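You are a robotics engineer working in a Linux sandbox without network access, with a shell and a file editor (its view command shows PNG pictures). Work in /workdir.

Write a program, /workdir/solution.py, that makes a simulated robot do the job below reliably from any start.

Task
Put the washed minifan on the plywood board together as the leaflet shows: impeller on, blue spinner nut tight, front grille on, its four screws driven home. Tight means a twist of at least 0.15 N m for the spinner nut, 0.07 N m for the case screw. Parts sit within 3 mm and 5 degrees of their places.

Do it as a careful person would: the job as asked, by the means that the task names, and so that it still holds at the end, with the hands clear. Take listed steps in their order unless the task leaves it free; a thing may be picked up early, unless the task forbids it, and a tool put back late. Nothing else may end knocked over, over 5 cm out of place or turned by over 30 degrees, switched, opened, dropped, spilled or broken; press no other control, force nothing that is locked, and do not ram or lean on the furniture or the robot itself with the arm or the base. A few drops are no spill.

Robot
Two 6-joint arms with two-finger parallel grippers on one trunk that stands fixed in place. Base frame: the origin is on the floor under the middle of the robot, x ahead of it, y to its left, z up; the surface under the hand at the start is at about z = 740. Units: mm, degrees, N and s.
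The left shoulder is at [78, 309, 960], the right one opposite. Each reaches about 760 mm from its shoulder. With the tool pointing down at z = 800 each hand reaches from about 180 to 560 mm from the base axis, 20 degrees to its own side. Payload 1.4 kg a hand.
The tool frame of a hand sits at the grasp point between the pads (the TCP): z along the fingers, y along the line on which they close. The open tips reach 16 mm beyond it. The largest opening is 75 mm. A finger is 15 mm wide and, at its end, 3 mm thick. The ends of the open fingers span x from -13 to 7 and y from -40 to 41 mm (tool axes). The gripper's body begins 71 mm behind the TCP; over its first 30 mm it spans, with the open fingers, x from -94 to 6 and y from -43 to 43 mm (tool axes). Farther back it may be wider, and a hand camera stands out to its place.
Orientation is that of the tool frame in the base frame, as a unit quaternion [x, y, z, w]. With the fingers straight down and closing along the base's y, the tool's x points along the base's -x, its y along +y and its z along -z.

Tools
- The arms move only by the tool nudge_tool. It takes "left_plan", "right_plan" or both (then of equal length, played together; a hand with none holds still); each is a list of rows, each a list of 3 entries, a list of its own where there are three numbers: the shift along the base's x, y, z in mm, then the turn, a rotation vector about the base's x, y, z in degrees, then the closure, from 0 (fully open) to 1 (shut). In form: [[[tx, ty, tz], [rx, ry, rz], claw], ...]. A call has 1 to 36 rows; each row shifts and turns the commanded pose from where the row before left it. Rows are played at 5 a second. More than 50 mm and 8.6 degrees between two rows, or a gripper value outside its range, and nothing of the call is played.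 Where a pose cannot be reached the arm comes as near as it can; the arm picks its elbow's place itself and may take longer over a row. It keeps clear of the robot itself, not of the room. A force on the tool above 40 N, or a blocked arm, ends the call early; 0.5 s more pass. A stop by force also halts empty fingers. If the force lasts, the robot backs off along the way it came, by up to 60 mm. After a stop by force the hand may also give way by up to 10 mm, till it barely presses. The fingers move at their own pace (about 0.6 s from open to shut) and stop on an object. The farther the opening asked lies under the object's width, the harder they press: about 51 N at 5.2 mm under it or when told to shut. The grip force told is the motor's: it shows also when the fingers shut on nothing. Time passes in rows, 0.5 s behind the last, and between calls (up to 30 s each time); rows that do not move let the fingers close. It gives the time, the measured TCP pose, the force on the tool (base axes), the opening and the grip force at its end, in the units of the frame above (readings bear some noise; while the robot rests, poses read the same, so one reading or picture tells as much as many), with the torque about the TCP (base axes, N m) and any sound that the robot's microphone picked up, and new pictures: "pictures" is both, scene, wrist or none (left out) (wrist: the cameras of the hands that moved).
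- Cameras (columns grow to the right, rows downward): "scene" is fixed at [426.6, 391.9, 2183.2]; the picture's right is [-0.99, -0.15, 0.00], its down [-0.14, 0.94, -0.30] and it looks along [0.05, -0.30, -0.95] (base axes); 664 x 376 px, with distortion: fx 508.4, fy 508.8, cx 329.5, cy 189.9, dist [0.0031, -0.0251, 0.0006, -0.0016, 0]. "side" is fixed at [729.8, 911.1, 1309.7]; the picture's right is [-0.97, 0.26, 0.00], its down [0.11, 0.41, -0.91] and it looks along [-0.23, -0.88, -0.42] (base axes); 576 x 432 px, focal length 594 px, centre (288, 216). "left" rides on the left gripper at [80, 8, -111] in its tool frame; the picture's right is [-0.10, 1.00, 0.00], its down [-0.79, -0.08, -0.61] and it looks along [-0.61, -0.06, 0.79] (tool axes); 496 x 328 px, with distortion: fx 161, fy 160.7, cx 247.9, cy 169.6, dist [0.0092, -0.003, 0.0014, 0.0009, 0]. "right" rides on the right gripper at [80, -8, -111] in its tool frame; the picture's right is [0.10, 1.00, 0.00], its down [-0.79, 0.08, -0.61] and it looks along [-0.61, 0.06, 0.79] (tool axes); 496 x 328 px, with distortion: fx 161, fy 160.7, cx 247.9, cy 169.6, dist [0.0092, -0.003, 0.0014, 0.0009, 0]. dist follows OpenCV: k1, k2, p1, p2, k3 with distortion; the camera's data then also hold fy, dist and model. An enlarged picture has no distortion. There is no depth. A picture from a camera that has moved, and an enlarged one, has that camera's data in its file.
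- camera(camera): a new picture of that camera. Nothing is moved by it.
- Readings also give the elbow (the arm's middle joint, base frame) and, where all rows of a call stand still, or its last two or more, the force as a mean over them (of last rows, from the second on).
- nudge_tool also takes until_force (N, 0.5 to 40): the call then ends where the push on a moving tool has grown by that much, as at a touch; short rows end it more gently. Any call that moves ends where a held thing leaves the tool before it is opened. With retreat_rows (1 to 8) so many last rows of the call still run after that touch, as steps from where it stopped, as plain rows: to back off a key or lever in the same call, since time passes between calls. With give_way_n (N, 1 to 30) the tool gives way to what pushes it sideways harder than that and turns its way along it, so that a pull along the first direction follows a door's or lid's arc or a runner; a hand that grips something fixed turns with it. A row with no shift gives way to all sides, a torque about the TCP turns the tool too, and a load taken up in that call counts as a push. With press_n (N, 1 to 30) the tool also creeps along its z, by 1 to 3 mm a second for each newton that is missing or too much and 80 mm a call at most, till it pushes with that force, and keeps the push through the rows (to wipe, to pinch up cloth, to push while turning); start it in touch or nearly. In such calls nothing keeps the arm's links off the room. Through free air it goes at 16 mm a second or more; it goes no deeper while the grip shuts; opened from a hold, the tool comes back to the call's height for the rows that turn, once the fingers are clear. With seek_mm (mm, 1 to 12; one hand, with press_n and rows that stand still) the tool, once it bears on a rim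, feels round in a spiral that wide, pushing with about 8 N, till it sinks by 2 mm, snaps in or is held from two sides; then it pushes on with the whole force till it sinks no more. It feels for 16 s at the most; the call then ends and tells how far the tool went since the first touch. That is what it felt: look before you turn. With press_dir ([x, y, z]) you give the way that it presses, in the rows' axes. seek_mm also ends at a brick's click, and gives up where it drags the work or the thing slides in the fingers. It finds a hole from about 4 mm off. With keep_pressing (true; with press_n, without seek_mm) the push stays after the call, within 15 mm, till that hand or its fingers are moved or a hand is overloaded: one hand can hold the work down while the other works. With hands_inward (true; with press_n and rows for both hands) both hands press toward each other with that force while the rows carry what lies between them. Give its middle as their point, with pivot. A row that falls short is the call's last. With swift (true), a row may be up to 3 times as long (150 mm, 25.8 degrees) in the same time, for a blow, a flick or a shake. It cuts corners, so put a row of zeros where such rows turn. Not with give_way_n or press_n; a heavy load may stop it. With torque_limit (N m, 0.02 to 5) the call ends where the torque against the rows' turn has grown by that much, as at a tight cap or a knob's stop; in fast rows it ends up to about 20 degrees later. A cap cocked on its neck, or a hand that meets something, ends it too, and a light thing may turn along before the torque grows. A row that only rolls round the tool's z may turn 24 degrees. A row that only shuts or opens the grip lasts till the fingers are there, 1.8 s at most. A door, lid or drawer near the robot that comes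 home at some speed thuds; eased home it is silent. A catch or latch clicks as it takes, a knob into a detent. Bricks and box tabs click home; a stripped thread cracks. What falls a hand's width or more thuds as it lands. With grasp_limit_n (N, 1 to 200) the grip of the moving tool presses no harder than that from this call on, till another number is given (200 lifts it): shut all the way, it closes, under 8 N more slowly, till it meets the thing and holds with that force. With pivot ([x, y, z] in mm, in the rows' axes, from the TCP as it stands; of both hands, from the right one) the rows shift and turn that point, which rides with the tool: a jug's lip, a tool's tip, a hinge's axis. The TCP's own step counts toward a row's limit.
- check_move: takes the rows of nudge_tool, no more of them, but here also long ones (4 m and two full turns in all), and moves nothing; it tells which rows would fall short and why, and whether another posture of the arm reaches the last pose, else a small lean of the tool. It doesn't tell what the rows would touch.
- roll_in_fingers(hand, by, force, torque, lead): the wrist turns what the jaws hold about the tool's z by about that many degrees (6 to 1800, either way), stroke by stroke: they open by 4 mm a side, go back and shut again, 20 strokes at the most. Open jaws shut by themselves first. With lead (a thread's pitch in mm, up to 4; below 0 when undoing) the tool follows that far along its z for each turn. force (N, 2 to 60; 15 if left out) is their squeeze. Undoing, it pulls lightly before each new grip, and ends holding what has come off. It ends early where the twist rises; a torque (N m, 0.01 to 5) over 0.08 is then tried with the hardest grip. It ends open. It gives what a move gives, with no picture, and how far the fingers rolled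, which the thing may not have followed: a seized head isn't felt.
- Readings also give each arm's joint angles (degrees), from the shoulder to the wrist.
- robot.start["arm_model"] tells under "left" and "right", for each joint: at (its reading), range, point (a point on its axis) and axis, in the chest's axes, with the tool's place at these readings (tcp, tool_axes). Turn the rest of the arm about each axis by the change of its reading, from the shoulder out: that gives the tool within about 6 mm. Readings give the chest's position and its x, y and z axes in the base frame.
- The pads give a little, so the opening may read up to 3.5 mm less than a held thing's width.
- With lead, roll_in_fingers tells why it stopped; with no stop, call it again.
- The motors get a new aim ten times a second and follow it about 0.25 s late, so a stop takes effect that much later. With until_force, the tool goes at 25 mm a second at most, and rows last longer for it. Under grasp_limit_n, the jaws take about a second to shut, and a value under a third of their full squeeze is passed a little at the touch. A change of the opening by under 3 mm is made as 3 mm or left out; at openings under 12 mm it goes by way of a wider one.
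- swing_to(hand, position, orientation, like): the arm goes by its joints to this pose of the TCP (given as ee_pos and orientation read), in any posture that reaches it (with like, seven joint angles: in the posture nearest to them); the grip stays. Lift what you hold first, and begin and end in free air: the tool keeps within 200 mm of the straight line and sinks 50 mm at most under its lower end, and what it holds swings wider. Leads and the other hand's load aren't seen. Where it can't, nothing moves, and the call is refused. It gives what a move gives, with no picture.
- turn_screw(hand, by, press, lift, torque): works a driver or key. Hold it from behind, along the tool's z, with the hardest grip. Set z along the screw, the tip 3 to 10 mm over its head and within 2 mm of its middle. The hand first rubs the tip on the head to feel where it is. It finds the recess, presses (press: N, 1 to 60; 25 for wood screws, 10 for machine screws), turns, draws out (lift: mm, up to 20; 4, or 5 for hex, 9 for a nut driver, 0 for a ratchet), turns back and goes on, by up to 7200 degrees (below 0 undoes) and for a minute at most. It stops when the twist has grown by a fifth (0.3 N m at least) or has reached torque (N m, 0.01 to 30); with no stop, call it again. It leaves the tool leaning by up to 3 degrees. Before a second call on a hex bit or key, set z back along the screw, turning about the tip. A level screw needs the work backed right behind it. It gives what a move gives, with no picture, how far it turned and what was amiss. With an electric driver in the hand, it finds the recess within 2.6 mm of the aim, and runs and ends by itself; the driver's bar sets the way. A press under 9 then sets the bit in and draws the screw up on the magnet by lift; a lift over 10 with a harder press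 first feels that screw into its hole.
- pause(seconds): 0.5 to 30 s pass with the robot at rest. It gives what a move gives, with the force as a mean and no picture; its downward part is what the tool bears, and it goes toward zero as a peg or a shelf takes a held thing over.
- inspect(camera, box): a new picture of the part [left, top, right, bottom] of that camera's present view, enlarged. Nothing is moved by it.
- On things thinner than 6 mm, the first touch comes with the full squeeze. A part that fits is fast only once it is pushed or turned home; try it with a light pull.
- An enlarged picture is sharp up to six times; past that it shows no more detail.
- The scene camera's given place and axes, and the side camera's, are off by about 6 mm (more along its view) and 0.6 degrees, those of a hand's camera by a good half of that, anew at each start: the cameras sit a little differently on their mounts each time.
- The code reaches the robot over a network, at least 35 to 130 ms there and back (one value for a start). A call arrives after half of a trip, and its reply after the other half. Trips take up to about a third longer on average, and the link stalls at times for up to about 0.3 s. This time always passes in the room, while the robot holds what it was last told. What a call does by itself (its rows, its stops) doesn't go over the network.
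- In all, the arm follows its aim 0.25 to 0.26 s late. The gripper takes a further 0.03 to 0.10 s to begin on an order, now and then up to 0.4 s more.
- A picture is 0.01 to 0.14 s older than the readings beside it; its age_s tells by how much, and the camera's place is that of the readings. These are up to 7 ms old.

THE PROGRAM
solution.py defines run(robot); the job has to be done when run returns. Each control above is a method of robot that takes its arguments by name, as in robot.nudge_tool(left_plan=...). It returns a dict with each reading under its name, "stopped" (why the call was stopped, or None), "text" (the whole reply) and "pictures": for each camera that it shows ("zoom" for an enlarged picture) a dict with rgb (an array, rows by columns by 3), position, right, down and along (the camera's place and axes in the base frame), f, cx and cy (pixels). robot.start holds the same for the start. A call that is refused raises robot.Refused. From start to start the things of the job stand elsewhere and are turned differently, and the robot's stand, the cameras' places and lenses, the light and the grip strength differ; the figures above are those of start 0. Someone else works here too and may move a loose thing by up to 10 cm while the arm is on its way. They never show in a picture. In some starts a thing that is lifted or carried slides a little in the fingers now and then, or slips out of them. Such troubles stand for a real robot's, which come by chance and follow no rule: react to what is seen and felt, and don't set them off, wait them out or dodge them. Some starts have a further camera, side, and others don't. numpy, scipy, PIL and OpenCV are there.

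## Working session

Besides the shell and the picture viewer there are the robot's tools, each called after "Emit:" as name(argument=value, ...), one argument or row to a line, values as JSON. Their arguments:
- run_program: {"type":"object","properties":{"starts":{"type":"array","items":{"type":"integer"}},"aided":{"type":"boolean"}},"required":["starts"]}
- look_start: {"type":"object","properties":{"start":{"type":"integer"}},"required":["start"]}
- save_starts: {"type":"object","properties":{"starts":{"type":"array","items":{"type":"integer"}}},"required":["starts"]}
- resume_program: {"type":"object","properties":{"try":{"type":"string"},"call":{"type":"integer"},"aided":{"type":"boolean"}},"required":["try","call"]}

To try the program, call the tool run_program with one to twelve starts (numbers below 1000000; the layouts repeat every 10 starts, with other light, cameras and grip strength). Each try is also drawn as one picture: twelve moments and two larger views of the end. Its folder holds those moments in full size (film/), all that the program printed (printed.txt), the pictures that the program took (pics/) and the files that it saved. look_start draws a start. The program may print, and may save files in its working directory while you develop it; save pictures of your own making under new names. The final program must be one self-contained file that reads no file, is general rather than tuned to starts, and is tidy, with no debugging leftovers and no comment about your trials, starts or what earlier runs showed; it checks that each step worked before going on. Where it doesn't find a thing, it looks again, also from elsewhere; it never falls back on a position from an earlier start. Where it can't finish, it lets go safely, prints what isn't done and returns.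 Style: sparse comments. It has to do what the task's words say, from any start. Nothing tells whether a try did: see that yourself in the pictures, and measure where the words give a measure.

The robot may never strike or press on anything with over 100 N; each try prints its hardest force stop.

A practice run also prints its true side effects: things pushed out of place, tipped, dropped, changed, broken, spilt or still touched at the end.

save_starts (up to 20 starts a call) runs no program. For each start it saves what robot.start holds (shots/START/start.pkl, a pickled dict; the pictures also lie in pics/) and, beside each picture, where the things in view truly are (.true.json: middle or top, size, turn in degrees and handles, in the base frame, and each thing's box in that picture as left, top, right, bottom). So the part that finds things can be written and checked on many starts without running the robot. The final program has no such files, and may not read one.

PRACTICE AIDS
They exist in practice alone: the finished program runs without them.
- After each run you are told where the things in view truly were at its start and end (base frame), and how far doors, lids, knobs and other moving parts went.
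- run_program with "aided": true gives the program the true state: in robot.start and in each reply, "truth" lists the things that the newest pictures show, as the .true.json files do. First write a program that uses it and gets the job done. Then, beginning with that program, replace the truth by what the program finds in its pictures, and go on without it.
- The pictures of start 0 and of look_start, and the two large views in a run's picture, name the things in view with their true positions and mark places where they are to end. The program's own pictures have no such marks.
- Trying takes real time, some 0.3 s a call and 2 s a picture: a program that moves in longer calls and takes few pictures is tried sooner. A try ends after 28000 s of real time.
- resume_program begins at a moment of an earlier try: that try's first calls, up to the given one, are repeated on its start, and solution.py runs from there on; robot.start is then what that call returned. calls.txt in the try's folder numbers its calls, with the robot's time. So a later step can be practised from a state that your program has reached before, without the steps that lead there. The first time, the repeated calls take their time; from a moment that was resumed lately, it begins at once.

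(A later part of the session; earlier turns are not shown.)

```bash
cd /workdir && cat src/f_loose.py src/h_screws.py
```

```text
# ---------------------------------------------------------------- loose things

class Part:
    """A loose thing.

    Its outline (None for a screw that is told by its silhouette), the ball round it, the height and width
    of its grip and its outermost points; the patch that it makes in a picture, the end of the board where
    it lies, how it rests there and the turns to try. sure holds the scores from which a fit is believed
    where the part is expected and where it is sought; pad is the point of the tool that takes it when it
    lies, and play tells how far the width in the fingers may differ.
    """

    def __init__(self, name, model, middle, radius, grip, width, hull,
                 patch=None, side=1, rest=np.eye(4), turns=(0,), sure=(0.52, 0.55), pad=None, opening=None, play=3.5):
        self.name, self.model, self.middle, self.radius, self.hull = name, model, middle * Z, radius, np.array(hull)
        self.grip, self.width, self.opening, self.play = grip * Z, width, opening or width + 24, play
        self.patch, self.side, self.rest, self.turns, self.sure, self.pad = patch, side, rest, turns, sure, pad


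IMPELLER = Part("impeller", impeller, 22, 35, 18, 32, circle(70), (Ground.white, 8500, 10), sure=(0.6, 0.75))
NUT = Part("spinner nut", nut, 10, 25, 6.5, 27.5, [0 * Z], (Ground.blue, 800, 2), -1)
GRILLE = Part("grille", grille, 13, 140, 19, 42, circle(130), (Ground.yellow, 36000, 14), -1,
              shift(z=6.7), range(0, 90, 10), (0.5, 0.72))
DRIVER = Part("screwdriver", screwdriver, 102, 120, DRIVER_REACH, 34, [0 * Z, 100 * Z, 205 * Z], (Ground.black, 2100, 4), 1,
              pose((-157, 0, 7), rot(Y * 87.5)), (0, 180), (0.57, 0.6), (0, 0, 3))
ON_ITS_SIDE, ON_ITS_HEAD = pose((-10.8, 0, 2.4), rot(Y * 81.6)), pose(SCREW * Z, rot(180 * X))
STANDING_SCREW = Part("screw", screw_in_holder, 4.5, 18, 12.5, 9, [0 * Z], opening=22)
SET_SCREW = Part("screw", head_on_ear, SCREW, 10, 13.5, 9, [0 * Z], sure=(0.45, 0.52), opening=16)
UPRIGHT_SCREW = Part("screw", None, 9.5, 10, 12.5, 9, [0 * Z], opening=20)
LYING_SCREW = Part("screw", None, 9.5, 10, 16.2, 9, [0 * Z, SCREW * Z], rest=ON_ITS_SIDE, pad=(2.5, 0, 12.5), opening=20)
STRAY_SCREW = Part("screw", None, 9.5, 10, 14, 11, [0 * Z, SCREW * Z], rest=ON_ITS_SIDE, pad=(2.5, 0, 12.5), opening=26, play=8.9)
LOOKOUTS = (200, -20), (100, -130), (280, 60), (0, 100), (-150, -100), (-250, 60)


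def silhouette(hand, poses, reach):
    shot = hand.shot(at(poses[0], MID_SCREW), 55)
    for solid in FIXTURE:
        shot.hide(at(hand.board, solid))
    return Silhouette(shot, poses, reach)


def look(hand, part, guess, doubt, tries=3, strict=False):
    """The part's pose as the hand sees it near the guess, or None."""
    middle = at(guess, part.middle)
    if part.model is None:
        fit = silhouette(hand, [pose(middle) @ spin(a) @ pose(-middle) @ guess for a in (0, -7, 7, -14, 14)], 14)
        return fit.pose if fit.score > part.sure[strict] else None
    fit = Fit(hand.shot(middle, part.radius + 2.5 * np.sqrt(doubt[0, 0])), part.model, guess, doubt, tries)
    return fit.pose if fit.score > part.sure[strict] and fit.count > 25 else None


def ground_under(point):
    """The height of the board or the table at a point of the board's frame."""
    return -RIM_HEIGHT - BOARD * (abs(point[:2]) > BOARD_SIZE / 2).any()


def patches(hand, part):
    """Where in view the part may lie, and which way, in the board's frame. Places on the board come first."""
    (mask, area, bridge), shot, height = part.patch, hand.shot(), at(part.rest, part.middle)[2]
    for centre, radius in zip([0 * Z, *HOLES], (102, 29, 29, 29, 29)):
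        shot.hide(at(hand.board, centre + cylinder(radius, -40, 15)))
    ground, found = Ground(shot, hand.board, height - RIM_HEIGHT, 450, 280), []
    for point, way in islice(ground.blobs(mask(ground), area, bridge), 3):
        x, y, _ = shot.on_plane(shot.pixel(at(hand.board, point)), hand.board, ground_under(point) + height)
        found.append(shift(x, y, ground_under(point)) @ spin(way))
    return sorted(found, key=lambda T: -T[2, 3])


def search(hand, part):
    """Looks over the board and the table for the part, then from close by whether it is there."""
    doubt = carried(spread(*2 * [min(part.radius / 3, 12)], 2, 0.6, 0.6, 12 if len(part.turns) > 1 else 0.1), part.rest)
    for x, y in LOOKOUTS:
        for place in patches(hand, part) if look_from(hand, at(hand.board, (part.side * x, y, -RIM_HEIGHT)), 380, 5) else ():
            point = at(hand.board @ place, at(part.rest, part.middle) * Z)
            if not look_from(hand, point, 280, 5):
                continue
            shot = hand.shot(point, 1.2 * part.radius + 30)
            fits = [Fit(shot, part.model, hand.board @ place @ spin(a) @ part.rest, doubt, 9) for a in part.turns]
            fit = max(fits, key=lambda fit: fit.score)
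            if fit.score > part.sure[1] and fit.count > 30:
                return fit.pose
    raise Failed(f"the {part.name} was not found")


def least_lean(hand, points, swings=(0,)):
    """The most upright lean at which the hand reaches all the points at ease, also when swung round them."""
    reaches = lambda lean: all(hand.room(gripping(p, hand.toward(p) + a, lean), 24) > 4 for p in points for a in swings)
    return next((lean for lean in range(10, 48, 2) if reaches(lean)), 48)


def comes_down(hand, grip):
    """Whether the hand can come down to the grip, with its fingers off the pegs."""
    return hand.clear(grip) and hand.leeway([grip], 20, PEGS) > 1.5 and hand.can(shift(z=35) @ grip, grip)


def upright_grip(hand, part, seen, place, swings=(0,), least=0):
    """A way to take the standing part, as a function of its pose, with which it can be stood at the place."""
    point = at(seen, part.grip)
    least = max(least, least_lean(hand, [point + 35 * Z]), least_lean(hand, [place + part.grip + z * Z for z in (0, 30)], swings))
    for lean in range(least, 50, 7):
        for aside in sorted(range(-90, 91, 15), key=abs):
            yaw = hand.toward(point) + aside
            if off_trunk(gripping(point, yaw, lean)) > 35 and comes_down(hand, gripping(point, yaw, lean)):
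                return lambda T: gripping(at(T, part.grip), yaw, lean)
    return None


def holds(hand, part):
    return abs(hand.gap + 1.5 - part.width) < part.play


def seize(hand, part, seen, grip, force, back):
    """Closes in on the part from this direction and draws it off that way. True if it is then the hand's load."""
    closer = look(hand, part, seen, carried(spread(5, 5, 0.5 if part is SET_SCREW else 2.5, 0.5, 0.5, 1), part.rest))
    if closer is None and part.model and part is not SET_SCREW:  # from here a stray screw may be hidden
        return False
    seen = seen if closer is None else closer
    hand.move(pose(20 * back) @ grip(seen), pace=(7, 4))
    hand.lower(grip(seen))
    if norm(offset(hand.pose, grip(seen))[:3]) > 12:
        return False
    for _ in range(2):
        hand.settle(grip(seen), within=0.8)
        before, closer = grip(seen), look(hand, part, seen, carried(spread(1.5, 0.4), part.rest))
        seen = seen if closer is None else closer
        if norm(offset(before, grip(seen))[:3]) < 1.5:
            break
    held, source = inv(hand.pose) @ seen, inv(hand.board) @ seen
    held[1, 3] -= at(held, part.grip)[1]
    hand.move(gap=0, rest=1, grasp_limit_n=force)
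    if holds(hand, part):
        hand.homes.setdefault(part.name, source)
        if not hand.move(pose(25 * back) @ hand.pose, pace=(5, 4)) and holds(hand, part):
            hand.load = Load(hand, part, held, source)
            return True
    hand.move(gap=part.opening, rest=1)
    return False


def take(hand, part, seen, grip, force=35):
    """Takes the part up from about where it was seen. True if it is then the hand's load."""
    hand.travel(shift(z=35) @ grip(seen), gap=part.opening)
    return seize(hand, part, seen, grip, force, Z)


class Load:
    """A part in a hand, to be brought upright over a spot of the fan. Heights are those of its origin over that spot."""

    def __init__(self, hand, part, held, source, spot=0 * Z):
        self.hand, self.part, self.held, self.source = hand, part, held, source
        self.spot, self.frame, self.yaw = spot, hand.board, hand.toward(at(hand.board, spot))

    @property
    def hull(self):
        return at(self.held, self.part.hull)

    def goal(self, z, swing=0, aside=0 * Z):
        T = self.frame @ pose(self.spot + aside + z * Z)
        now = heading(np.cross((T @ inv(self.held))[:3, 1], Z))
        turn = self.yaw + swing - now
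        return T @ spin(turn - wrap(turn, 90) if self.part is GRILLE else turn) @ inv(self.held)

    def place(self):
        return at(inv(self.frame) @ self.hand.pose, self.held[:3, 3]) - self.spot

    def swing(self):
        return wrap(heading(np.cross(self.hand.pose[:3, 1], Z)) - self.yaw)

    def ahead(self, swing):
        return rot(Z * (self.yaw + swing)) @ X @ self.frame[:3, :3]

    def sight_fan(self):
        seen = sight(self.hand)
        self.frame = self.hand.board if seen is None else seen

    def in_hand(self):
        """Looks how the part sits in the fingers. False if it is not there."""
        for doubt, tries in ((spread(1, 1.5), 3), (spread(5, 5), 18)) if holds(self.hand, self.part) else ():
            seen = look(self.hand, self.part, self.hand.pose @ self.held, carried(doubt, pose(-self.part.grip)), tries)
            if seen is not None:
                self.held = inv(self.hand.pose) @ seen
                return True
        return False

    def set_on(self, hover, above, passed, seat, swing=0):
        """Lowers the part toward its seat till it has passed a height, anew where it catches. False if it does not."""
        hand, ahead = self.hand, self.ahead(swing)
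        hand.travel(self.goal(hover, swing), -RIM_HEIGHT)
        swing = self.swing()
        for step in (0, 0, -1.5, 1.5, -3, 3):
            if not self.in_hand():
                break
            self.sight_fan()
            hand.settle(self.goal(above, swing, step * ahead), self.held[:3, 3])
            hand.move(self.goal(seat - 4, swing, step * ahead), pace=(2, 2), rest=1)
            if self.place()[2] > seat + 0.5:
                hand.move(*(self.goal(seat - 4, swing, step * ahead + p) for p in circle(2.5) + [0 * Z]), rest=1)
            if self.place()[2] < passed:
                return holds(hand, self.part)
            hand.move(self.goal(hover, swing), pace=(5, 4))
        return False

    def draw_tight(self, turn, twist):
        """Turns on in small steps till the wrist feels the twist. False if the stroke ends before that."""
        last = 0
        for swing in np.arange(self.swing() - 1, -DRIVER_SWING, -5):
            turn(swing, rest=2)
            if last + self.hand.twist > 2 * twist:
                return True
            last = self.hand.twist
        return False

    def let_go(self):
        self.hand.release(self.part.opening)

    def laying(self, place):
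        return place @ inv(self.held)

    def lay(self, place=None):
        """Lays the part down at a pose on the board, or where it was taken."""
        hand, place = self.hand, self.source if place is None else place

        def goal(z):
            T = self.laying(place)
            return hand.board @ shift(z=z + max(1 - RIM_HEIGHT - at(T, 16 * Z)[2], 0)) @ T

        if hand.gap > 0.6 and not hand.travel(goal(35), -RIM_HEIGHT):
            if self.part.model:
                self.in_hand()
            hand.settle(goal(12), within=1)
            hand.lower(goal(-2))
        self.let_go()


def empty(hand):
    if hand.load:
        hand.load.lay()


def level_grip(part, yaw, lean):
    return lambda T: pose(at(T, part.grip), leaning(yaw, lean)) @ pose(np.negative(part.pad))


def lying_grip(part, turn, lean):
    """A grip on a lying part, as a function of its pose. With turn 180 its tip is on the camera's side."""
    return lambda T: level_grip(part, heading(-T[:3, 2]) + turn, lean)(T)


def free_places(hand, part, grip, near):
    """Poses in which the part lies free on the board and the grip reaches it, the least turned first."""
    places = [shift(x, y, -RIM_HEIGHT) @ spin(a) @ pose(-at(part.rest, part.middle) * X) @ part.rest
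              for x in range(200, 280, 15) for y in range(-15, 61, 15) for a in range(0, 360, 10)]
    for place in sorted(places, key=lambda T: between(T[:3, 2], near[:3, 2]) + 0.2 * norm(T[:2, 3] - near[:2, 3])):
        p = at(place, np.linspace(part.hull[0], part.hull[-1], 12))[:, :2]
        free = (abs(p) < BOARD_SIZE / 2 - 5).all() and np.hypot(*p.T).min() > 140
        if free and np.linalg.norm(p[:, None] - HOLDERS[:, :2], axis=2).min() > 55:
            T = grip(hand.board @ place)
            easy = min(hand.room(T), hand.room(shift(z=35) @ T)) > 16 and all(hand.clear(pose(d) @ T) for d in circle(10))
            if easy and comes_down(hand, T):
                yield place


# ---------------------------------------------------------------- the screws

HEAD_LOOSE, HEAD_HOME = 14.3, 10.0
FRONT_VIEWS = (400, 30, 30, 35), (400, 30, 20, 35), (400, 30, 40, 35)
SIDE_VIEWS = (420, 30, -40, 45), (440, 30, -30, 45), (420, 30, -50, 40)
LOW_VIEWS = (340, 40, -35, 40), (360, 40, -20, 35)
SCREW_LOOKOUTS = (190, -70), (60, -170), (190, 80), (320, -170), (-160, -110), (-160, 80)
SCREW_RESTS = [spin(a) @ ON_ITS_SIDE for a in range(0, 360, 15)] + [np.eye(4), ON_ITS_HEAD]
SETTING_GRIP = lying_grip(LYING_SCREW, 180, -18)


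def crossing(rays, points, pull=0):
    """The point nearest to the lines through the points along the rays, if a weight may pull it toward zero."""
    across = [np.eye(3) - np.outer(ray, ray) for ray in rays]
    return np.linalg.solve(sum(across) + pull, sum(P @ p for P, p in zip(across, points)))


class Guided(Load):
    """A load whose tip is brought to one of the holes under the eye of the other hand."""

    def __init__(self, hand, eye, part, hole, height):
        super().__init__(hand, part, hand.load.held, hand.load.source, hole + height * Z)
        self.eye, self.hole, self.seen = eye, hole, eye.board

    def tip(self):
        return inv(self.frame) @ self.hand.pose @ self.held

    def sight_from(self, views):
        """What sight_tip finds from the first of the views that shows the tip."""
        for view in views:
            if holds(self.hand, self.part) and look_from(self.eye, at(self.eye.board, self.hole + 40 * Z), *view):
                seen = sight(self.eye)
                self.seen = self.eye.board if seen is None else seen
                found = self.sight_tip()
                if found:
                    return found
        raise Failed(f"the {self.part.name}'s tip is not to be seen over the hole")

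    def correct(self, rays, places, deviations, axis=None):
        """Takes in the lines on which the tip was seen, given how far off it may be ahead, aside and up. Returns how far it was."""
        ahead, tip = self.ahead(self.swing()), self.tip()
        pull = np.array([ahead, np.cross(Z, ahead), Z]).T * 0.6 / deviations
        way = crossing(rays, [place - self.place() for place in places], pull @ pull.T)
        tilt = 0 * Z if axis is None else np.degrees(np.cross(tip[:3, 2], axis))
        self.held = inv(self.hand.pose) @ self.frame @ pose(tip[:3, 3] + way, rot(tilt) @ tip[:3, :3])
        return norm(way)


class Insertion(Guided):
    """A screw on its way into its hole."""

    def __init__(self, hand, eye, hole):
        super().__init__(hand, eye, UPRIGHT_SCREW, hole, HEAD_LOOSE - SCREW)
        along_pads = spin(heading(self.held[1, :3]) - 90)
        self.held, self.source = self.held @ along_pads, self.source @ along_pads
        self.ear = pose(hole, rot(Z * heading(hole)))
        self.flat = (inv(self.held) @ hand.mount)[2, 3] < 20

    def find_tip(self, hand, fan):
        """A hand's ray to the tip and the screw's pose, in the fan's frame as the ear under the screw gives it."""
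        shot = hand.shot(at(fan @ self.tip(), 3 * Z), 21)
        shot.hide_gripper(fan @ inv(self.frame) @ self.hand.pose, self.hand.gap)
        tip = Fit(shot, screw_over_ear, fan @ self.tip(), carried(spread(3, 1.2, 2, 1, 6, 0.1), shift(z=-15)), 9)
        shot.hide(at(tip.pose, [p + z * Z for p in circle(3.2) for z in (0.5, SCREW)]))
        under = Fit(shot, ear, fan @ self.ear, spread(1.5, 0.1), 3)
        if tip.score < 0.6 or under.score < 0.55 or tip.count < 12:
            return None
        tip, camera = (self.ear @ inv(under.pose) @ T for T in (tip.pose, shot.camera))
        return unit(tip[:3, 3] - camera[:3, 3]), tip

    def sight_tip(self):
        return self.find_tip(self.eye, self.seen)

    def sights(self, watched):
        """The tip as both cameras see it. A hand that lies flat cannot see the ear, and the eye then looks twice."""
        if not self.flat:
            return [watched and self.sight_tip() or self.sight_from(LOW_VIEWS + SIDE_VIEWS), self.find_tip(self.hand, self.frame)]
        sights = [self.sight_from(LOW_VIEWS + SIDE_VIEWS)]
        with suppress(Failed):
            sights.append(self.sight_from(FRONT_VIEWS))
        return sights

    def hover(self, swing, watched):
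        """Brings the tip over the hole. It comes from above each time, so that the joints lag as they will on the way in."""
        for _ in range(5):
            self.hand.move(*(self.goal(z, swing) for z in (20.5, 17.5, 15.5, 14.5)))
            if not watched:
                self.sight_fan()
            rays, tips = zip(*filter(None, self.sights(watched)))
            askew = between(tips[0][:3, 2], self.tip()[:3, 2]) > 6
            self.correct(rays, [T[:3, 3] - self.spot for T in tips], (4, 1.5, 3), tips[0][:3, 2] if askew else None)
            self.hand.catch_up(0.7)
            if norm(self.place()[:2]) < 0.7 and not askew:
                return
            watched = True

    def feel_in(self, swing):
        """Draws the tip to and fro across the hole under a light push."""
        star = [circle(3)[k] for k in (0, 6, 8, 2, 4, 10)] + [0 * Z]
        pushed = [self.hand.pushing(self.goal(-1.5, swing, p), self.held[:3, 3], -3 * Z) for p in star]
        self.hand.move(*pushed, self.goal(-1.5, swing), pace=(3, 2), rest=1)

    def set_in(self):
        """True once the tip has sunk into the thread's mouth, past the top of the boss."""
        hand, swings = self.hand, sorted(range(-45, 76, 15), key=lambda a: abs(a - 35 * self.flat))
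        swing = next((a for a in swings if comes_down(hand, self.goal(0, a))), None)
        if swing is None or hand.travel(self.goal(25, swing), -RIM_HEIGHT):
            return False
        for attempt, passed in enumerate((0.9, 1.0, 1.1, 1.3, 1.5)):
            self.hover(swing, attempt > 0)
            hand.move(self.goal(-2, swing), pace=(2, 2), rest=1)
            if self.place()[2] > 0:
                self.feel_in(swing)
            if self.place()[2] < passed:
                return holds(hand, self.part)
        return False


def farthest_first(hand, points):
    return sorted(map(tuple, points), key=lambda p: -norm(at(hand.board, p) - hand.base))


def take_standing(hand, part, seen, hole):
    grip = upright_grip(hand, part, seen, at(hand.board, hole), least=26)
    return grip is not None and take(hand, part, seen, grip, 200)


def screw_near(hand, point, reach):
    """The best fit of a screw that lies or stands near a point of the board's frame, and its middle in that frame."""
    fit = silhouette(hand, [hand.board @ shift(*point[:2], ground_under(point)) @ T for T in SCREW_RESTS], reach)
    return fit, at(inv(hand.board) @ fit.pose, MID_SCREW)


def steel_round(hand, x, y):
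    """Looks over the ground round a spot, tile by tile. Returns the places that look like a screw, the likeliest first."""
    if not look_from(hand, at(hand.board, (x, y, -RIM_HEIGHT)), 360, 5):
        return []
    sight(hand)
    found = [screw_near(hand, np.add((x, y), tile), 80) for tile in product((-80, 0, 80), repeat=2)]
    found = [screw_near(hand, point, 16) for fit, point in found if fit.score > 0.5]
    points = [point for fit, point in sorted(found, key=lambda item: -item[0].score) if fit.score > 0.53]
    return [p for k, p in enumerate(points) if all(norm(p - other) > 10 for other in points[:k])]


def fallen_screws(hand):
    """Yields each screw on the board or the table that a closer look confirms."""
    for point in (point for spot in SCREW_LOOKOUTS for point in steel_round(hand, *spot)):
        for view in ((280, 5, 0), (280, 20, 35), (280, 20, -35)):
            if look_from(hand, at(hand.board, point), *view):
                sight(hand)
                fit, _ = screw_near(hand, point, 20)
                if fit.score > 0.56:
                    yield fit.pose
                    break


def stray_grips(hand, seen):
    """The yaw, lean and opening of each grip that gets at a fallen screw: roomy and square ones first, but not always the same."""
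    grips = []
    for yaw, lean in product(heading(seen[:3, 2]) + np.arange(0, 360, 15), (-30, -15, 0, 15, 32, 48)):
        T = level_grip(STRAY_SCREW, yaw, lean)(seen)
        askew, way_in = abs(T[:3, 1] @ seen[:3, 2]), [T @ shift(z=-back) for back in (110, 70, 45, 25, 10, 0)]
        if askew < 0.9 and hand.room(T) > 2:
            opening = 20 + 14 * askew
            leeway = hand.leeway([shift(z=35) @ way_in[0], *way_in], opening, FIXTURE)
            if leeway > -2.5:  # the hulls are that much larger than the fingers
                grips.append((5 * askew ** 2 + abs(lean + 10) / 20 - min(leeway, 5) + np.random.normal(0, 0.4), yaw, lean, opening))
    return [grip[1:] for grip in sorted(grips)]


def lay_handy(hand, seen, lean):
    """Lays a fallen screw on free wood with its head about ahead. One that stood is leant over till it topples."""
    if abs(seen[2, 2]) < 0.7:
        grip = lying_grip(STRAY_SCREW, 180 * (hand.load.held[0, 2] < 0), lean)
    else:
        grip = lying_grip(STRAY_SCREW, *((180, 48) if lean < 8 else (0, -30)))
    handy = shift(230, 15, -RIM_HEIGHT) @ spin(90) @ ON_ITS_SIDE
    place = next(free_places(hand, STRAY_SCREW, grip, handy), handy)
    hand.load = Load(hand, STRAY_SCREW, inv(grip(place)) @ place, place)
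    hand.load.lay()


def move_screw(hand, seen):
    """Takes a fallen screw by any grip, coming in along the fingers, and lays it handier. False if that fails."""
    for yaw, lean, opening in stray_grips(hand, seen):
        grip = level_grip(STRAY_SCREW, yaw, lean)
        far, near = (grip(seen) @ shift(z=-back) for back in (110, 35))
        if hand.can(far, grip(seen)):
            hand.travel(far, gap=opening)
            taken = not hand.move(near, pace=(12, 4), rest=1) and seize(hand, STRAY_SCREW, seen, grip, 200, -far[:3, 2])
            hand.move(far, pace=(10, 4))
            if taken:
                lay_handy(hand, seen, lean)
            return taken
    return False


def take_fallen(hand, seen, hole):
    """Takes a fallen screw so that it can be stood in the hole, or else lays it handier for that. False if neither works."""
    grip = seen[2, 2] > 0.7 and upright_grip(hand, UPRIGHT_SCREW, seen, at(hand.board, hole), least=26)
    if grip:
        return take(hand, UPRIGHT_SCREW, seen, grip, 200)
    if abs(seen[2, 2]) < 0.7 and hand.room(SETTING_GRIP(seen)) > 5 and comes_down(hand, SETTING_GRIP(seen)):
        return take(hand, LYING_SCREW, seen, SETTING_GRIP, 200)
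    return move_screw(hand, seen)


def fetch_screw(hand, holders, hole):
    """Takes a screw from the next holder that has one, or else one that has fallen."""
    for holder in islice(holders, 2 * len(HOLDERS)):
        if take_standing(hand, STANDING_SCREW, hand.board @ pose(holder + (STANDING - SCREW) * Z), hole):
            return
    for _ in range(5):
        if not any(take_fallen(hand, seen, hole) for seen in fallen_screws(hand)) or hand.load:
            break
    if not hand.load:
        raise Failed("a fallen screw could not be picked up")


def stand_screw(hand, eye, hole):
    """Stands the held screw in the hole, or puts it back. True if it went in."""
    hand.load = Insertion(hand, eye, hole)
    try:
        went_in = hand.load.set_in()
    except Failed:
        went_in = False
    if went_in:
        hand.release(13.5)
    eye.park()
    if not went_in:
        hand.load.lay()
    return went_in


def find_heads(hand):
    """For each hole, where a head stands at it in the fan's frame, as seen from several sides, or None."""
    lines = {tuple(hole): [] for hole in HOLES}
    for view, aside in enumerate((-40, 0, 40, 20, -20)):
        if view > 2 and min(map(len, lines.values())) > 1:
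            break
        fan = inspect_fan(hand, (310, 25 if aside else 5, aside))
        for hole, found in lines.items():
            guess = fan @ pose(hole + (HEAD_LOOSE - SCREW) * Z)
            seen = look(hand, SET_SCREW, guess, spread(2.5, 2.5, 2, 0.5, 0.5, 0.1), 6, strict=True)
            if seen is not None:
                top, eye = at(inv(fan), [at(seen, SCREW * Z), at(hand.pose, hand.mount[:3, 3])])
                found.append((unit(top - eye), top))
    proud = lambda found: len(found) > 1 and crossing(*zip(*found))[2] > HEAD_HOME
    return {hole: np.mean(found, 0)[1] if proud(found) else None for hole, found in lines.items()}


def put_screw(hand, eye, hole, holders):
    for _ in range(4):
        fetch_screw(hand, holders, hole)
        if stand_screw(hand, eye, hole):
            return


def reset_screw(hand, eye, hole, top):
    """Takes a screw that has missed the thread, by where the top of its head is, and stands it in the hole anew."""
    if take_standing(hand, SET_SCREW, hand.board @ pose(top - SCREW * Z), hole):
        stand_screw(hand, eye, hole)


def put_screws(hand, eye):
    inspect_fan(hand)
    holders, wrong = cycle(farthest_first(hand, HOLDERS)), dict.fromkeys(map(tuple, HOLES))
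    for play in (2.6, 2.8, 3.0, 3.5):
        for hole in farthest_first(hand, wrong):
            with suppress(Failed):
                if wrong[hole] is None:
                    put_screw(hand, eye, np.array(hole), holders)
                else:
                    reset_screw(hand, eye, np.array(hole), wrong[hole])
            empty(hand)
        wrong = {hole: top for hole, top in find_heads(hand).items() if top is None or norm(top - hole - HEAD_LOOSE * Z) > play}
        if not wrong:
            return
    raise Failed(f"{len(wrong)} of the screws could not be stood in the holes")
```

```bash
cd /workdir && cat src/i_drive.py src/j_run.py src/g_fan.py && cat dev/e42.py && cat dev/ed.py
```

```text
# ---------------------------------------------------------------- driving
# The wrist cannot stand over the long driver, so the hand holds it from the side and swings round the screw.

HOVER, SCREW_PITCH, PUSH, SCREW_TWIST = 4.5, 0.7, 10, 0.22
STEPS = np.array([-45, -15, 15, 45])
DRIVING_GRIP = lying_grip(DRIVER, 180, DRIVER_LEAN - 90)


class Drive(Guided):
    """The screwdriver at work on one screw. Heights are the tip's over the head."""

    def __init__(self, hand, eye, hole, height):
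        super().__init__(hand, eye, DRIVER, hole, height)
        self.leads, self.top = np.full(len(STEPS), -0.5), self.spot.copy()

    def sight_tip(self):
        """From where the eye is: its ray, the top of the screw's head and the driver's pose, in the fan's frame."""
        shot = self.eye.shot(at(self.seen, self.hole + 60 * Z), 60)
        for wider in (1, 3):
            doubt = carried(wider ** 2 * spread(4, 4, 3, 2, 2, 0.1), shift(z=-DRIVER_REACH))
            tip = Fit(shot, driver_tip, self.seen @ self.tip(), doubt, 18 * wider)
            if tip.score > 0.58:
                break
        shot.hide(at(tip.pose, [p + z * Z for p in circle(3.5) for z in (2, 40)]))
        top = Fit(shot, head_on_ear, self.seen @ pose(self.spot - SCREW * Z), spread(1.5, 1.5, 2, 0.5, 0.5, 0.1), 6)
        if top.score < 0.48 or tip.score < 0.55:
            return None
        top, tip, camera = (inv(self.seen) @ T for T in (top.pose, tip.pose, shot.camera))
        return unit(tip[:3, 3] - camera[:3, 3]), at(top, SCREW * Z), tip

    def aim(self):
        """Measures from two sides how the driver stands over the screw, and where the top of its head is."""
        rays, tops, tips = zip(self.sight_from(FRONT_VIEWS), self.sight_from(SIDE_VIEWS))
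        axis = unit(np.cross(*(np.cross(ray, T[:3, 2]) for ray, T in zip(rays, tips))))
        self.correct(rays, [T[:3, 3] - top for T, top in zip(tips, tops)], 20, axis * np.sign(axis[2]))
        self.top = crossing(rays, tops)

    def shifted(self):
        """Whether the driver has swung or slid so far in the fingers that it needs a new grip."""
        return (abs(offset(DRIVER.rest, DRIVING_GRIP(DRIVER.rest) @ self.held)[:3]) > (25, 25, 13)).any()

    def laying(self, place):
        """The wrist leans no farther than it did to take the driver, and the board swings that back in the fingers."""
        T = DRIVING_GRIP(place)
        T = pose(at(place, DRIVER.grip) - at(T @ self.held, DRIVER.grip)) @ T
        return min(T, super().laying(place), key=lambda T: T[2, 2])

    def descent(self):
        return [self.goal(HOVER + z, 45) for z in (5, 2, 0.5, 0)]

    def hover(self):
        """Brings the tip over the recess: the arm tells its height, and one picture the rest. False if that won't do."""
        for _ in range(4):
            ray, top, tip = self.sight_tip() or self.sight_from(SIDE_VIEWS)
            if self.correct([ray], [tip[:3, 3] - top], (2, 1, 0.3)) > 3.5:
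                break
            self.hand.catch_up(0.6)
            if norm(self.place()[:2]) < 1.4:
                return True
            self.hand.move(self.goal(HOVER + 5, 45), *self.descent())
        return False

    def pressed(self, T, share):
        return self.hand.pushing(T, self.held[:3, 3], -share * PUSH * Z)

    def seated(self, swing, share=1.0):
        lead = np.interp(swing, STEPS, self.leads) * unit(self.ahead(swing) - Z)
        return self.pressed(self.goal(-3 * share, swing, share * lead), share)

    def ease(self):
        """Learns from the tipping moment in the fingers how far to lead the tip, so that it is pushed straight down."""
        tipping = self.hand.moment @ self.hand.pose[:3, 1] + 0.03
        self.leads = np.clip(self.leads - 3 * tipping * (STEPS < self.swing() + 25), -7, 4)

    def land(self):
        """Sets the tip into the recess and presses on it. Returns how high it then stands."""
        self.hand.move(self.goal(2, 45), self.goal(0, 45), *(self.seated(45, share) for share in (0.1, 0.4, 1)))
        return self.place()[2]

    def turn(self, end, **how):
        self.hand.move(*arc(8, self.swing(), end, self.seated), pace=(30, 8.5), **how)
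        self.ease()

    def stroke(self):
        """A quarter turn in steps. True if the screw has come tight."""
        self.ease()
        for end in STEPS[-2::-1]:
            self.turn(end)
            if self.hand.twist > 0.13:
                return self.draw_tight(self.turn, SCREW_TWIST)
        return False

    def lift(self, *onward):
        """Draws the tip out of the recess and swings back."""
        swing, place = self.swing(), self.place()
        out = self.pressed(self.goal(0, swing, place), 0.4), self.goal(2, swing, place), self.goal(5, swing, place * (X + Y))
        self.hand.move(*out, *arc(19, swing - 1, 45, lambda a: self.goal(12, a)), *onward, pace=(50, 20), swift=True)

    def strokes(self, count):
        """Turns the screw on for as long as the tip lands as deep as before. True once it is tight."""
        self.hand.catch_up(1)
        self.hand.move(self.goal(12, 45), *self.descent(), grasp_limit_n=200)
        lowest, highest = -6.5, 1
        for left in reversed(range(count)):
            if not self.hover():
                break
            z = self.land()
            landed = lowest < z < highest
            tight = landed and self.stroke()
            self.spot[2] = max(self.spot[2] - landed * SCREW_PITCH / 4, HEAD_HOME)
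            if tight or not landed or not left:
                self.lift()
                return tight
            lowest, highest = z - 1.8, z + 1.3
            self.lift(*self.descent())
        self.hand.move(self.goal(12, 45))
        return False

    def idles(self):
        """Whether the screw has been turned and turned without going down."""
        return self.spot[2] <= HEAD_HOME and self.top[2] > HEAD_LOOSE - 0.5

    def run_down(self):
        """Drives the screw, with the driver measured anew every few strokes. True once it is tight and home."""
        self.hand.travel(self.goal(18, 45), -RIM_HEIGHT)
        self.aim()
        tight = 0
        for _ in range(14):
            tight = tight + 1 if self.strokes(8) else 0
            self.aim()
            if tight and self.top[2] < HEAD_HOME + 1.4 * tight:
                return True
            if tight > 1 or self.shifted() or self.idles():
                break
        return False


def move_driver(hand, seen, places):
    """Moves the screwdriver to the first of the places to which a grip leads."""
    grips = [lying_grip(DRIVER, turn, lean) for lean in (0, 20, -10, 35, -20, 45) for turn in (0, 180)]
    grips = sorted((grip for grip in grips if comes_down(hand, grip(seen))), key=lambda grip: off_trunk(grip(seen)) < 30)
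    for place in places if grips else ():
        for grip in (grip for grip in grips if comes_down(hand, grip(hand.board @ place))):
            if take(hand, DRIVER, seen, grip):
                hand.load.lay(place)
            return
    raise Failed("the screwdriver lies out of reach")


def fetch_driver(hand):
    """Takes the screwdriver firmly by the grip for driving, after laying it handier for that if need be."""
    for _ in range(6):
        seen = search(hand, DRIVER)
        if hand.room(DRIVING_GRIP(seen)) <= 5 or not comes_down(hand, DRIVING_GRIP(seen)):
            move_driver(hand, seen, free_places(hand, DRIVER, DRIVING_GRIP, inv(hand.board) @ seen))
        elif take(hand, DRIVER, seen, DRIVING_GRIP, 200):
            return
    raise Failed("the screwdriver could not be picked up")


def drive_screw(hand, eye, hole):
    """Drives one screw, with a new grip on the driver where the old one fails. A screw that does not bite is set anew."""
    height = HEAD_LOOSE
    for _ in range(7):
        if not hand.load:
            fetch_driver(hand)
        hand.load = drive = Drive(hand, eye, hole, height)
        with suppress(Failed):
            if drive.run_down():
                return eye.park()
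        eye.park()
        drive.lay()
        height = drive.spot[2]
        if drive.idles():
            height = HEAD_LOOSE
            reset_screw(hand, eye, hole, drive.top)
    raise Failed("a screw does not go home")


def drive_screws(hand, eye):
    for hole in HOLES[[2, 0, 3, 1]]:
        drive_screw(hand, eye, hole)


def return_driver(hand):
    """Lays the screwdriver where it was first taken from."""
    home = hand.homes.get(DRIVER.name)
    for _ in range(4):
        if home is None:
            return
        seen = search(hand, DRIVER)
        miss = inv(hand.board @ home) @ seen
        if norm(at(miss, DRIVER.middle) - DRIVER.middle) < 18 and between(miss[:3, 2], Z) < 12:
            return
        move_driver(hand, seen, [home])
    raise Failed("the screwdriver is not back in its place")


# ---------------------------------------------------------------- the job

def restore_board(hand):
    """The screwdriver goes back first, unless its place is out of reach till the board is back."""
    with suppress(Failed):
        return_driver(hand)
    empty(hand)
    return_board(hand)


def run(robot):
    left, right = Hand(robot, "left"), Hand(robot, "right")
    work = [("board in reach", draw_board, left, right), ("impeller on", put_impeller, right),
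            ("spinner nut tight", put_nut, left), ("grille on", put_grille, left, right),
            ("screws in", put_screws, right, left), ("screws driven home", drive_screws, right, left)]
    clearing = [("left hand empty", empty, left), ("left hand clear", left.park), ("right hand empty", empty, right),
                ("board back", restore_board, right), ("screwdriver back", return_driver, right), ("right hand clear", right.park)]

    def succeeds(name, step, *hands):
        try:
            step(*hands)
        except (Failed, robot.Refused) as trouble:
            print(f"Not done: {name} ({trouble}).")
            return False
        print(f"Done: {name}.")
        return True

    while work and succeeds(*work.pop(0)):
        pass
    for name, *_ in work:
        print(f"Not done: {name}.")
    for step in clearing:
        succeeds(*step)


# ---------------------------------------------------------------- impeller, nut and grille

IMPELLER_SEAT, NUT_START, NUT_SEAT, NUT_PITCH, NUT_TWIST = -41, -5.5, -11, 1.0, 0.3


def pick(hand, part, swings=(0,), seen=None):
    """Takes the part from where it was seen or is found, so that it can be put on the fan."""
    for _ in range(4):
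        seen = search(hand, part) if seen is None else seen
        grip = upright_grip(hand, part, seen, hand.board[:3, 3], swings)
        if grip is None:
            raise Failed(f"the {part.name} lies out of reach")
        if take(hand, part, seen, grip):
            return hand.load
        seen = None
    raise Failed(f"the {part.name} could not be picked up")


def on_shaft(hand, part, seat):
    """The part's pose on the shaft, or None, and whether it is down on its seat."""
    for aside in (0, 30, -30):
        seated = inspect_fan(hand, (230, 25, aside)) @ shift(z=seat)
        seen = look(hand, part, seated, spread(0.4, 0.4, 6, 0.5, 0.5, 0.1), 6)
        if seen is not None and norm(offset(seated, seen)[:3]) < 4:
            return seen, True
    return seen, False


def put_impeller(hand):
    seen = None
    for _ in range(4):
        load, seen = pick(hand, IMPELLER, seen=seen), None
        if not load.set_on(25, 4, -6, -8):
            load.lay()
            continue
        hand.move(load.goal(IMPELLER_SEAT - 5), pace=(3, 2), rest=1)
        load.let_go()
        seen, seated = on_shaft(hand, IMPELLER, IMPELLER_SEAT)
        if seated:
            return hand.park()
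    raise Failed("the impeller does not go onto its shaft")


def arc(step, start, end, pose_at):
    return [pose_at(a) for a in np.linspace(start, end, int(np.ceil(abs(end - start) / step)) + 1)[1:]]


def run_nut_down(load):
    """Turns the nut on by quarter turns. True once it is tight."""
    hand, top = load.hand, min(load.place()[2], NUT_START + 1)
    for stroke in range(45):
        z = top - min(stroke * NUT_PITCH / 4, NUT_START - NUT_SEAT + 1)
        turn = lambda end, **how: hand.move(*arc(7.6, load.swing(), end, lambda a: load.goal(z - 3, a)), **how)
        if (turn(-45, torque_limit=0.15) or hand.twist > 0.15) and load.draw_tight(turn, NUT_TWIST):
            return True
        hand.move(load.goal(z - 0.5, load.swing()), gap=38, rest=1)
        hand.move(*arc(15, load.swing(), 45, lambda a: load.goal(z - 0.5, a)), pace=(50, 20), swift=True)
        hand.catch_up(0.4)
        hand.move(load.goal(z - 0.5, 45), gap=0, rest=1, grasp_limit_n=45)
        if not holds(hand, NUT):
            break
    return False


def put_nut(hand):
    calibrate(hand)
    for _ in range(4):
        load = pick(hand, NUT, (-45, 45))
        if not load.set_on(12, 4, -3.5, NUT_START, 45):
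            load.lay()
            continue
        hand.load = None
        try:
            tight = run_nut_down(load)
        finally:
            load.let_go()
        seen, seated = on_shaft(hand, NUT, NUT_SEAT)
        if tight and seated:
            return
        if seen is not None:
            raise Failed("the spinner nut does not come tight on the impeller")
    raise Failed("the spinner nut does not go onto the shaft")


def on_cage(hand):
    """The grille's pose on the cage, or None, and whether it sits there with its ears over the bosses."""
    for aside in (0, 30, -30):
        turns = sorted(range(-42, 48, 6), key=abs) if look_from(hand, hand.board[:3, 3], 270, 25, aside) else ()
        looks = (look(hand, GRILLE, hand.board @ spin(a), spread(4, 2), 18, strict=True) for a in turns)
        seen = next((T for T in looks if T is not None), None)
        if seen is not None and (abs(offset(hand.board, seen)) < (4, 4, 3.5, 1.5, 1.5, 1.5)).all():
            return seen, True
    return seen, False


def put_grille(hand, other):
    seen = None
    for _ in range(4):
        load, seen = pick(hand, GRILLE, seen=seen), None
        if not load.set_on(32, 10, 3, 0):
            load.lay(hand.homes[GRILLE.name])
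            inspect_fan(hand)
            continue
        load.let_go()
        seen, seated = on_cage(hand)
        if seated:
            hand.fan = other.fan = grille
            return hand.park()
    raise Failed("the grille does not sit on the cage")
_run = run
DROPS = {}
_travel = Hand.travel
RNG = [None]
def _dtravel(s, goal, height=80, gap=None):
    rng = RNG[0]
    if s.robot.last.get('time', 0) > LIMIT[0]: LIMIT[0] += 200; raise s.robot.Refused('time')
    if s.load and DROPS.get(s.load.part.name) and sys._getframe(1).f_code.co_name != 'lay':
        DROPS[s.load.part.name] -= 1; part = s.load.part
        s.aim = s.reading; r = [s.pose] + s.route(goal, height); where = [at(inv(s.board) @ T @ s.load.held, part.middle) for T in r]
        ok = [k for k, p in enumerate(where) if norm(p[:2]) > 125 and np.linalg.norm((HOLES - p)[:, :2], axis=1).min() > 36] or [0]
        k = ok[int(len(ok) * rng.random() ** 1.5)]; T = r[k] @ pose(R=rot(rng.normal(0, 9, 3)))
        rows, s.aim = s.rows(r[:k] + [T], (30, 8)); rows = rows[:36]
        rows[-1] = [rows[-1][0], rows[-1][1], 1 - (part.width + 12) / 75]
        s.take(s.robot.nudge_tool(**{s.side + '_plan': rows})); s.aim = s.reading; s.move(gap=0, rest=3)
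        snap(s, 'drop_%d' % s.robot.n, None, 0)
        log('>> DROPPED', part.name, where[k], loose(s))
        return 'left the tool'
    return _travel(s, goal, height, gap)
Hand.travel = _dtravel
LIMIT = [1050]
def run(robot):
    robot = Spy(robot); rng = RNG[0] = np.random.default_rng(int(abs(sum(robot.start['pictures']['scene']['position'])) * 10))
    left, right = Hand(robot, "left"), Hand(robot, "right")
    def attempt(f, *a):
        try: f(*a); return True
        except Failed as e: print('failed', f.__name__, e); return False
    def upturn(holder):
        h = right; seen = h.board @ pose(holder + (STANDING - SCREW) * Z)
        yaw = h.toward(seen[:3, 3])
        if not take(h, STANDING_SCREW, seen, lambda T: pose(at(T, 16 * Z), leaning(yaw, -12)) @ shift(-2.5, 0, -12.5), 200): return
        T = pose(at(h.board, (235, 20, -82)), leaning(yaw, 48)) @ shift(-2.5, 0, -12.5)
        h.load.lay(inv(h.board) @ T @ h.load.held)
        look_from(h, at(h.board, (235, 25, -84)), 280, 5); sight(h); fit, _ = screw_near(h, np.array([235, 25.]), 40)
        g = lying_grip(LYING_SCREW, 0, -28)
        if fit.score < .55 or not comes_down(h, g(fit.pose)) or not take(h, LYING_SCREW, fit.pose, g, 200): return
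        for _ in range(200):
            p = at(h.board, (rng.uniform(130, 270), rng.uniform(-150, 40), -83.5)); T = pose(p, leaning(h.toward(p) + rng.uniform(-60, 60), 51)) @ shift(-2.5, 0, -12.5)
            if comes_down(h, T): break
        h.load.lay(inv(h.board) @ T @ h.load.held); h.shot(); log('>> DROPPED upturned', loose(h))
    def screw(k, hole, holder):
        FIXTURE.pop()
        if k == 3: upturn(np.array(holder))
        else: DROPS['screw'] = 1
        put_screw(right, left, np.array(hole), iter([holder] * (1 + (k != 3))))
    try:
        draw_board(left, right)
        attempt(put_impeller, right); empty(right); right.park(); calibrate(left)
        if attempt(put_grille, left, right):
            inspect_fan(right); hs = farthest_first(right, HOLDERS); FIXTURE.extend(np.array(h) + cylinder(6, 0, 13) for h in hs[::-1])
            for k, hole, holder in zip((0, 3, 1, 2), farthest_first(right, HOLES)[::-1], hs):
                attempt(screw, k, hole, holder); empty(right)
    except robot.Refused as e: print('refused', e)
    DROPS.clear(); empty(left); left.park(); empty(right); attempt(return_board, right); right.park()
def sub(p,*pairs):
    p='/workdir/'+p; s=open(p).read()
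    for a,b in pairs:
        assert s.count(a)==1,(p,a,s.count(a))
        s=s.replace(a,b)
    open(p,'w').write(s)
def cut(p,a,b,new):
    p='/workdir/'+p; s=open(p).read(); i=s.index(a); j=s.index(b,i) if b else len(s); open(p,'w').write(s[:i]+new+s[j:])
```

```bash
cd /workdir && cat src/e_board.py && grep -n "FIXTURE\|PEGS\|HOLDERS\|BOARD_SIZE" src/c_parts.py src/b_vision.py && sed -n '/def gripper_hulls/,/^def /p' src/b_vision.py src/c_parts.py
```

```text
# ---------------------------------------------------------------- the board
# The fan stands at the edge of the arms' reach, so the board is drawn nearer for the work and pushed back after it.

DRIVER_LEAN, DRIVER_REACH, DRIVER_SWING = 70, 157.0, 50
PEG, OFF_TRUNK = HOLDERS[0], 220


def look_from(hand, point, *view):
    view = hand.viewpoint(point, *view)
    if view is not None:
        hand.travel(view, gap=OPEN)
    return view is not None


def sight(hand, tries=6, radius=140):
    """Looks at the fan on the board from where the hand is. Returns its pose as seen, or None."""
    shot = hand.shot(at(hand.board, -25 * Z), radius)
    if hand.load:
        shot.hide(at(hand.pose, hand.load.hull))
    fit = Fit(shot, hand.fan, hand.board, hand.doubt_of(hand.board), tries)
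    if fit.score < 0.6 or fit.count < 100:
        return None
    hand.learn(fit.pose, fit.information)
    return fit.pose


def inspect_fan(hand, *views):
    """Sights the fan from the given distances, leans and sides, and from others where that fails."""
    wanted, seen = max(len(views), 1), None
    for view in (*views, (270, 10, 0), (270, 30, 25), (270, 30, -25), (350, 20, 0)):
        if wanted and look_from(hand, hand.board[:3, 3], *view):
            found = sight(hand, 24, 160)
            if found is None:
                find_again(hand)
            else:
                seen, wanted = found, wanted - 1
    if seen is None:
        raise Failed("the fan is not to be seen")
    return seen


def search_fan(hand, shot):
    level = shift(z=hand.board[2, 3])
    middle = level @ pose(hand.base * (X + Y) + 550 * unit(hand.pose[:3, 2] * (X + Y)))
    ground, best = Ground(shot, middle, -30, 450, 450), None
    for point, share in ground.peaks(ground.yellow(), 90, 4):
        for yaw in (0, 30, 60) if share > 0.2 and (best is None or best.score < 0.72) else ():
            hand.expect_board(middle @ pose(point * (X + Y), rot(Z * yaw)), 25, 10)
            fit = Fit(shot, hand.fan, hand.board, hand.doubt_of(hand.board), 15)
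            if fit.count > 150 and (best is None or fit.score > best.score):
                best = fit
    return best if best and best.score > 0.6 else None


def levelled(hand, seen):
    return pose(seen[:3, 3] * (X + Y) + hand.board[2, 3] * Z, rot(Z * heading(seen[:3, 0])))


def find_again(hand):
    """Looks over the whole view for a fan that is not where it was."""
    board, fit = hand.board, search_fan(hand, hand.shot())
    if fit is not None:
        turn = offset(fit.pose, board)[5]
        board = levelled(hand, fit.pose @ spin(turn - wrap(turn, 90)))
    hand.expect_board(board, 40, 10)


def find_board(hand):
    """Finds the cage, and by the grille beside it which way the board lies."""
    ahead = hand.toward((600, 0, 0))
    for aside, out in ((0, 430), (30, 400), (-30, 400), (0, 300), (60, 350)):
        yaw = ahead + aside
        place = (hand.base + out * rot(Z * yaw)[:, 0]) * (X + Y) + (hand.board[2, 3] + 230) * Z
        hand.travel(pose(place, leaning(yaw, 35)), 200, gap=OPEN)
        shot = hand.shot()
        fit = search_fan(hand, shot)
        if fit is None:
            continue
        ground = Ground(shot, fit.pose, -70, 360, 360)
        ways = [a for a in (0, 90, 180, 270) if abs(wrap(heading(fit.pose[:3, 1]) + a)) < 85]
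        shares = [ground.yellow()[np.linalg.norm((ground.points - rot(Z * a) @ (-255 * X))[..., :2], axis=2) < 90].mean()
                  for a in ways]
        if max(shares) > 0.25:
            seen = fit.pose @ spin(ways[np.argmax(shares)])
            hand.expect_board(levelled(hand, seen), 60, 10)
            hand.learn(seen, np.linalg.inv(spread(3, 1)))
            return
    raise Failed("the board with the cage was not found")


def calibrate(hand):
    for point in ((40, -130, -87), (200, -20, -87), (-150, -100, -87)):
        place = at(hand.board, point)
        R = leaning(hand.toward(place), 15)
        hand.travel(hand.raised(pose(place - R @ (hand.mount[:3, 3] + 400 * rot(-Y * 32)[:, 2]), R), 120), gap=OPEN)
        if hand.find_camera():
            return inspect_fan(hand, (270, 30, -30), (270, 30, 30), (380, 45, 0))
    raise Failed(f"the {hand.side} camera does not show the fingers clearly")


def gripping(point, yaw, lean):
    """The pose with the fingers' lowest corners level with the point and their pads over it."""
    R = leaning(yaw, lean)
    return pose(point - min(6 - lean / 8, 4) * rot(Z * yaw)[:, 0] - R @ FINGER_CORNER, R)


def drawn(way):
    """How the board moves, in its own axes, when its peg is drawn this way."""
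    turn = np.degrees(np.cross(PEG, way)[2] / (235 ** 2 + PEG[:2] @ PEG[:2]))
    return pose(PEG + way) @ spin(turn) @ pose(-PEG)


def working_room(left, right, way):
    """The degrees that the arms have to spare once the board is drawn this way, less if its end comes near the trunk."""
    board = right.board @ drawn(way)
    heads, knobs = at(board, HOLES + 30 * Z), at(board, [[-250, 0, -20], [0, 0, 60]])
    return min(*(right.room(pose(p + DRIVER_REACH * Z, leaning(right.toward(p) + swing, DRIVER_LEAN)), 24)
                 for p in heads for swing in (-DRIVER_SWING, DRIVER_SWING)),
               *(right.room(gripping(p + 30 * Z, right.toward(p), 42)) for p in heads),
               *(left.room(pose(p, leaning(left.toward(p), 42))) for p in knobs),
               (at(board, (330, -55, 0))[0] - OFF_TRUNK) / 3)


def peg_grip(hand, start, run):
    """A grip on the peg with which the arm can move it along the run, or None."""
    for aside in (0, 30, -30, 60, -60):
        for lean in (15, 25, 0, 35, 45, -15):
            T = gripping(start, hand.toward(start + run / 2) + aside, lean)
            if hand.clear(T) and hand.can(shift(z=40) @ T, T, pose(run + 15 * unit(run)) @ T, pose(run + 50 * Z) @ T):
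                return T
    return None


def grip_peg(hand, run):
    """Takes the board by one of its pegs. False if the arm could not move it along the run."""
    middle = lambda: at(hand.board, HOLDERS.mean(0))
    find = lambda: Fit(hand.shot(middle(), 70), holders, hand.board, hand.doubt_of(hand.board), 12)
    for aside in (0, 30, -30, 0):
        fit = find() if look_from(hand, middle(), 230, 10, aside) else None
        if fit is None or fit.score < 0.6:
            hand.expect_board(hand.board, 40, 10)
            inspect_fan(hand)
            continue
        start = at(fit.pose, PEG - 12 * Z)
        grip = peg_grip(hand, start, run)
        if grip is None:
            return False
        hand.travel(shift(z=40) @ grip, 0, gap=38)
        fit = find()
        grip = pose((fit.score > 0.5) * (at(fit.pose, PEG - 12 * Z) - start)) @ grip
        hand.move(shift(z=30) @ grip, grip, pace=(8, 4), rest=1)
        hand.settle(grip, within=1.5)
        hand.move(gap=0, rest=1, grasp_limit_n=200)
        if 13 < hand.gap < 21:
            return True
        hand.release(38)
    raise Failed("the board could not be taken by its peg")


def slide_board(hand, way):
    """Slides the board this way in its own axes, or part of it, as hard as it takes, and looks where it has got to."""
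    runs = (share * hand.board[:3, :3] @ way * (X + Y) for share in (1, 0.75, 0.5))
    run = next((run for run in runs if grip_peg(hand, run)), None)
    if run is None:
        raise Failed("the board's peg is out of reach")
    before, moved, force = hand.pose, 0 * Z, 6 * unit(run) + 3 * Z
    outward = unit((before[:3, 3] - hand.base) * (X + Y))
    for _ in range(26):
        goal = moved + min(norm(run - moved), 18) * unit(run - moved)
        relief = 0.35 * max((goal - moved) @ outward, 0) * Z  # an arm that is held back from stretching bears down
        hand.move(hand.pushing(pose(goal) @ before, 0 * Z, force + relief), pace=(6, 3))
        if hand.gap < 13:
            break
        moved = (hand.pose[:3, 3] - before[:3, 3]) * (X + Y)
        force += (goal - moved) / 8 + (norm(run - moved) < 18) * unit(run)
        if (run - moved) @ unit(run) < 5 or norm(force) > 30:
            break
    doubt = (12, 4) if hand.gap > 13 else (50, 12)
    hand.release(38)
    hand.expect_board(hand.board @ drawn(moved @ hand.board[:3, :3] * (X + Y)), *doubt)
    inspect_fan(hand)


def draw_board(left, right):
    """Finds the board and draws it just as near as the work needs."""
    left.park()
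    find_board(right)
    calibrate(right)
    right.homes["board"] = right.board
    ways = [np.array([x, -y, 0.0]) for x in range(-10, 181, 10) for y in range(-20, 111, 10) if x or y]
    for least in (-4, -6, -8, -10):
        if working_room(left, right, 0 * Z) < least:
            way = max(ways, key=lambda way: min(working_room(left, right, way), 3) - norm(way) / 50)
            slide_board(right, way + 3 * unit(way))
    left.expect_board(right.board, 15, 3)


def return_board(hand):
    for play in (12, 12, 16, 20, 25, 30):
        way = (at(inv(hand.board) @ hand.homes.get("board", hand.board), PEG) - PEG) * (X + Y)
        if norm(way) < play:
            return
        slide_board(hand, way)
    raise Failed("the board does not go back to its place")
src/c_parts.py:7:HOLDERS = np.array([[174, -126, -70], [220, -126, -70], [174, -76, -70], [220, -76, -70.0]])
src/c_parts.py:9:BOARD_SIZE = np.array([740, 330])
src/c_parts.py:11:PEGS = [top + cylinder(9, -17, 0) for top in HOLDERS]
src/c_parts.py:12:FIXTURE = [cylinder(23, 15, 33), cylinder(99, 0, 15), cylinder(92, -9, 0), cylinder(86, -60, -9), cylinder(74, -RIM_HEIGHT, -60),
src/c_parts.py:13:           *PEGS, *(hole + solid for hole in HOLES for solid in (cylinder(26, -2, 6), cylinder(16, -RIM_HEIGHT, -2)))]
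src/c_parts.py:44:    for top in HOLDERS:
src/b_vision.py:98:        wood = self.seen & (tint > 0.35) & (abs(self.points[..., :2]) < BOARD_SIZE / 2).all(2)
def gripper_hulls(gap):
    """Convex pieces that cover the gripper, in tool axes."""
    tip = [[8, -1, 17], [8, 4, 17], [-6, -1, 17], [8, 9, -11], [8, -1, -11], [-31, -0.5, -11]]
    root = [[8, 9, -11], [8, -1, -11], [-31, -0.5, -11], [8, 30, -58], [8, 30, -72], [8, -1, -72], [-80, 2, -58]]
    body = [[x, sign * y, z] for x in (-96, 14) for sign in (1, -1) for y, z in ((50, -66), (62, -110))]
    return [(np.array(piece) + (0, gap / 2, 0)) * (1, sign, 1) for piece in (tip, root) for sign in (1, -1)] + [np.array(body)]
```

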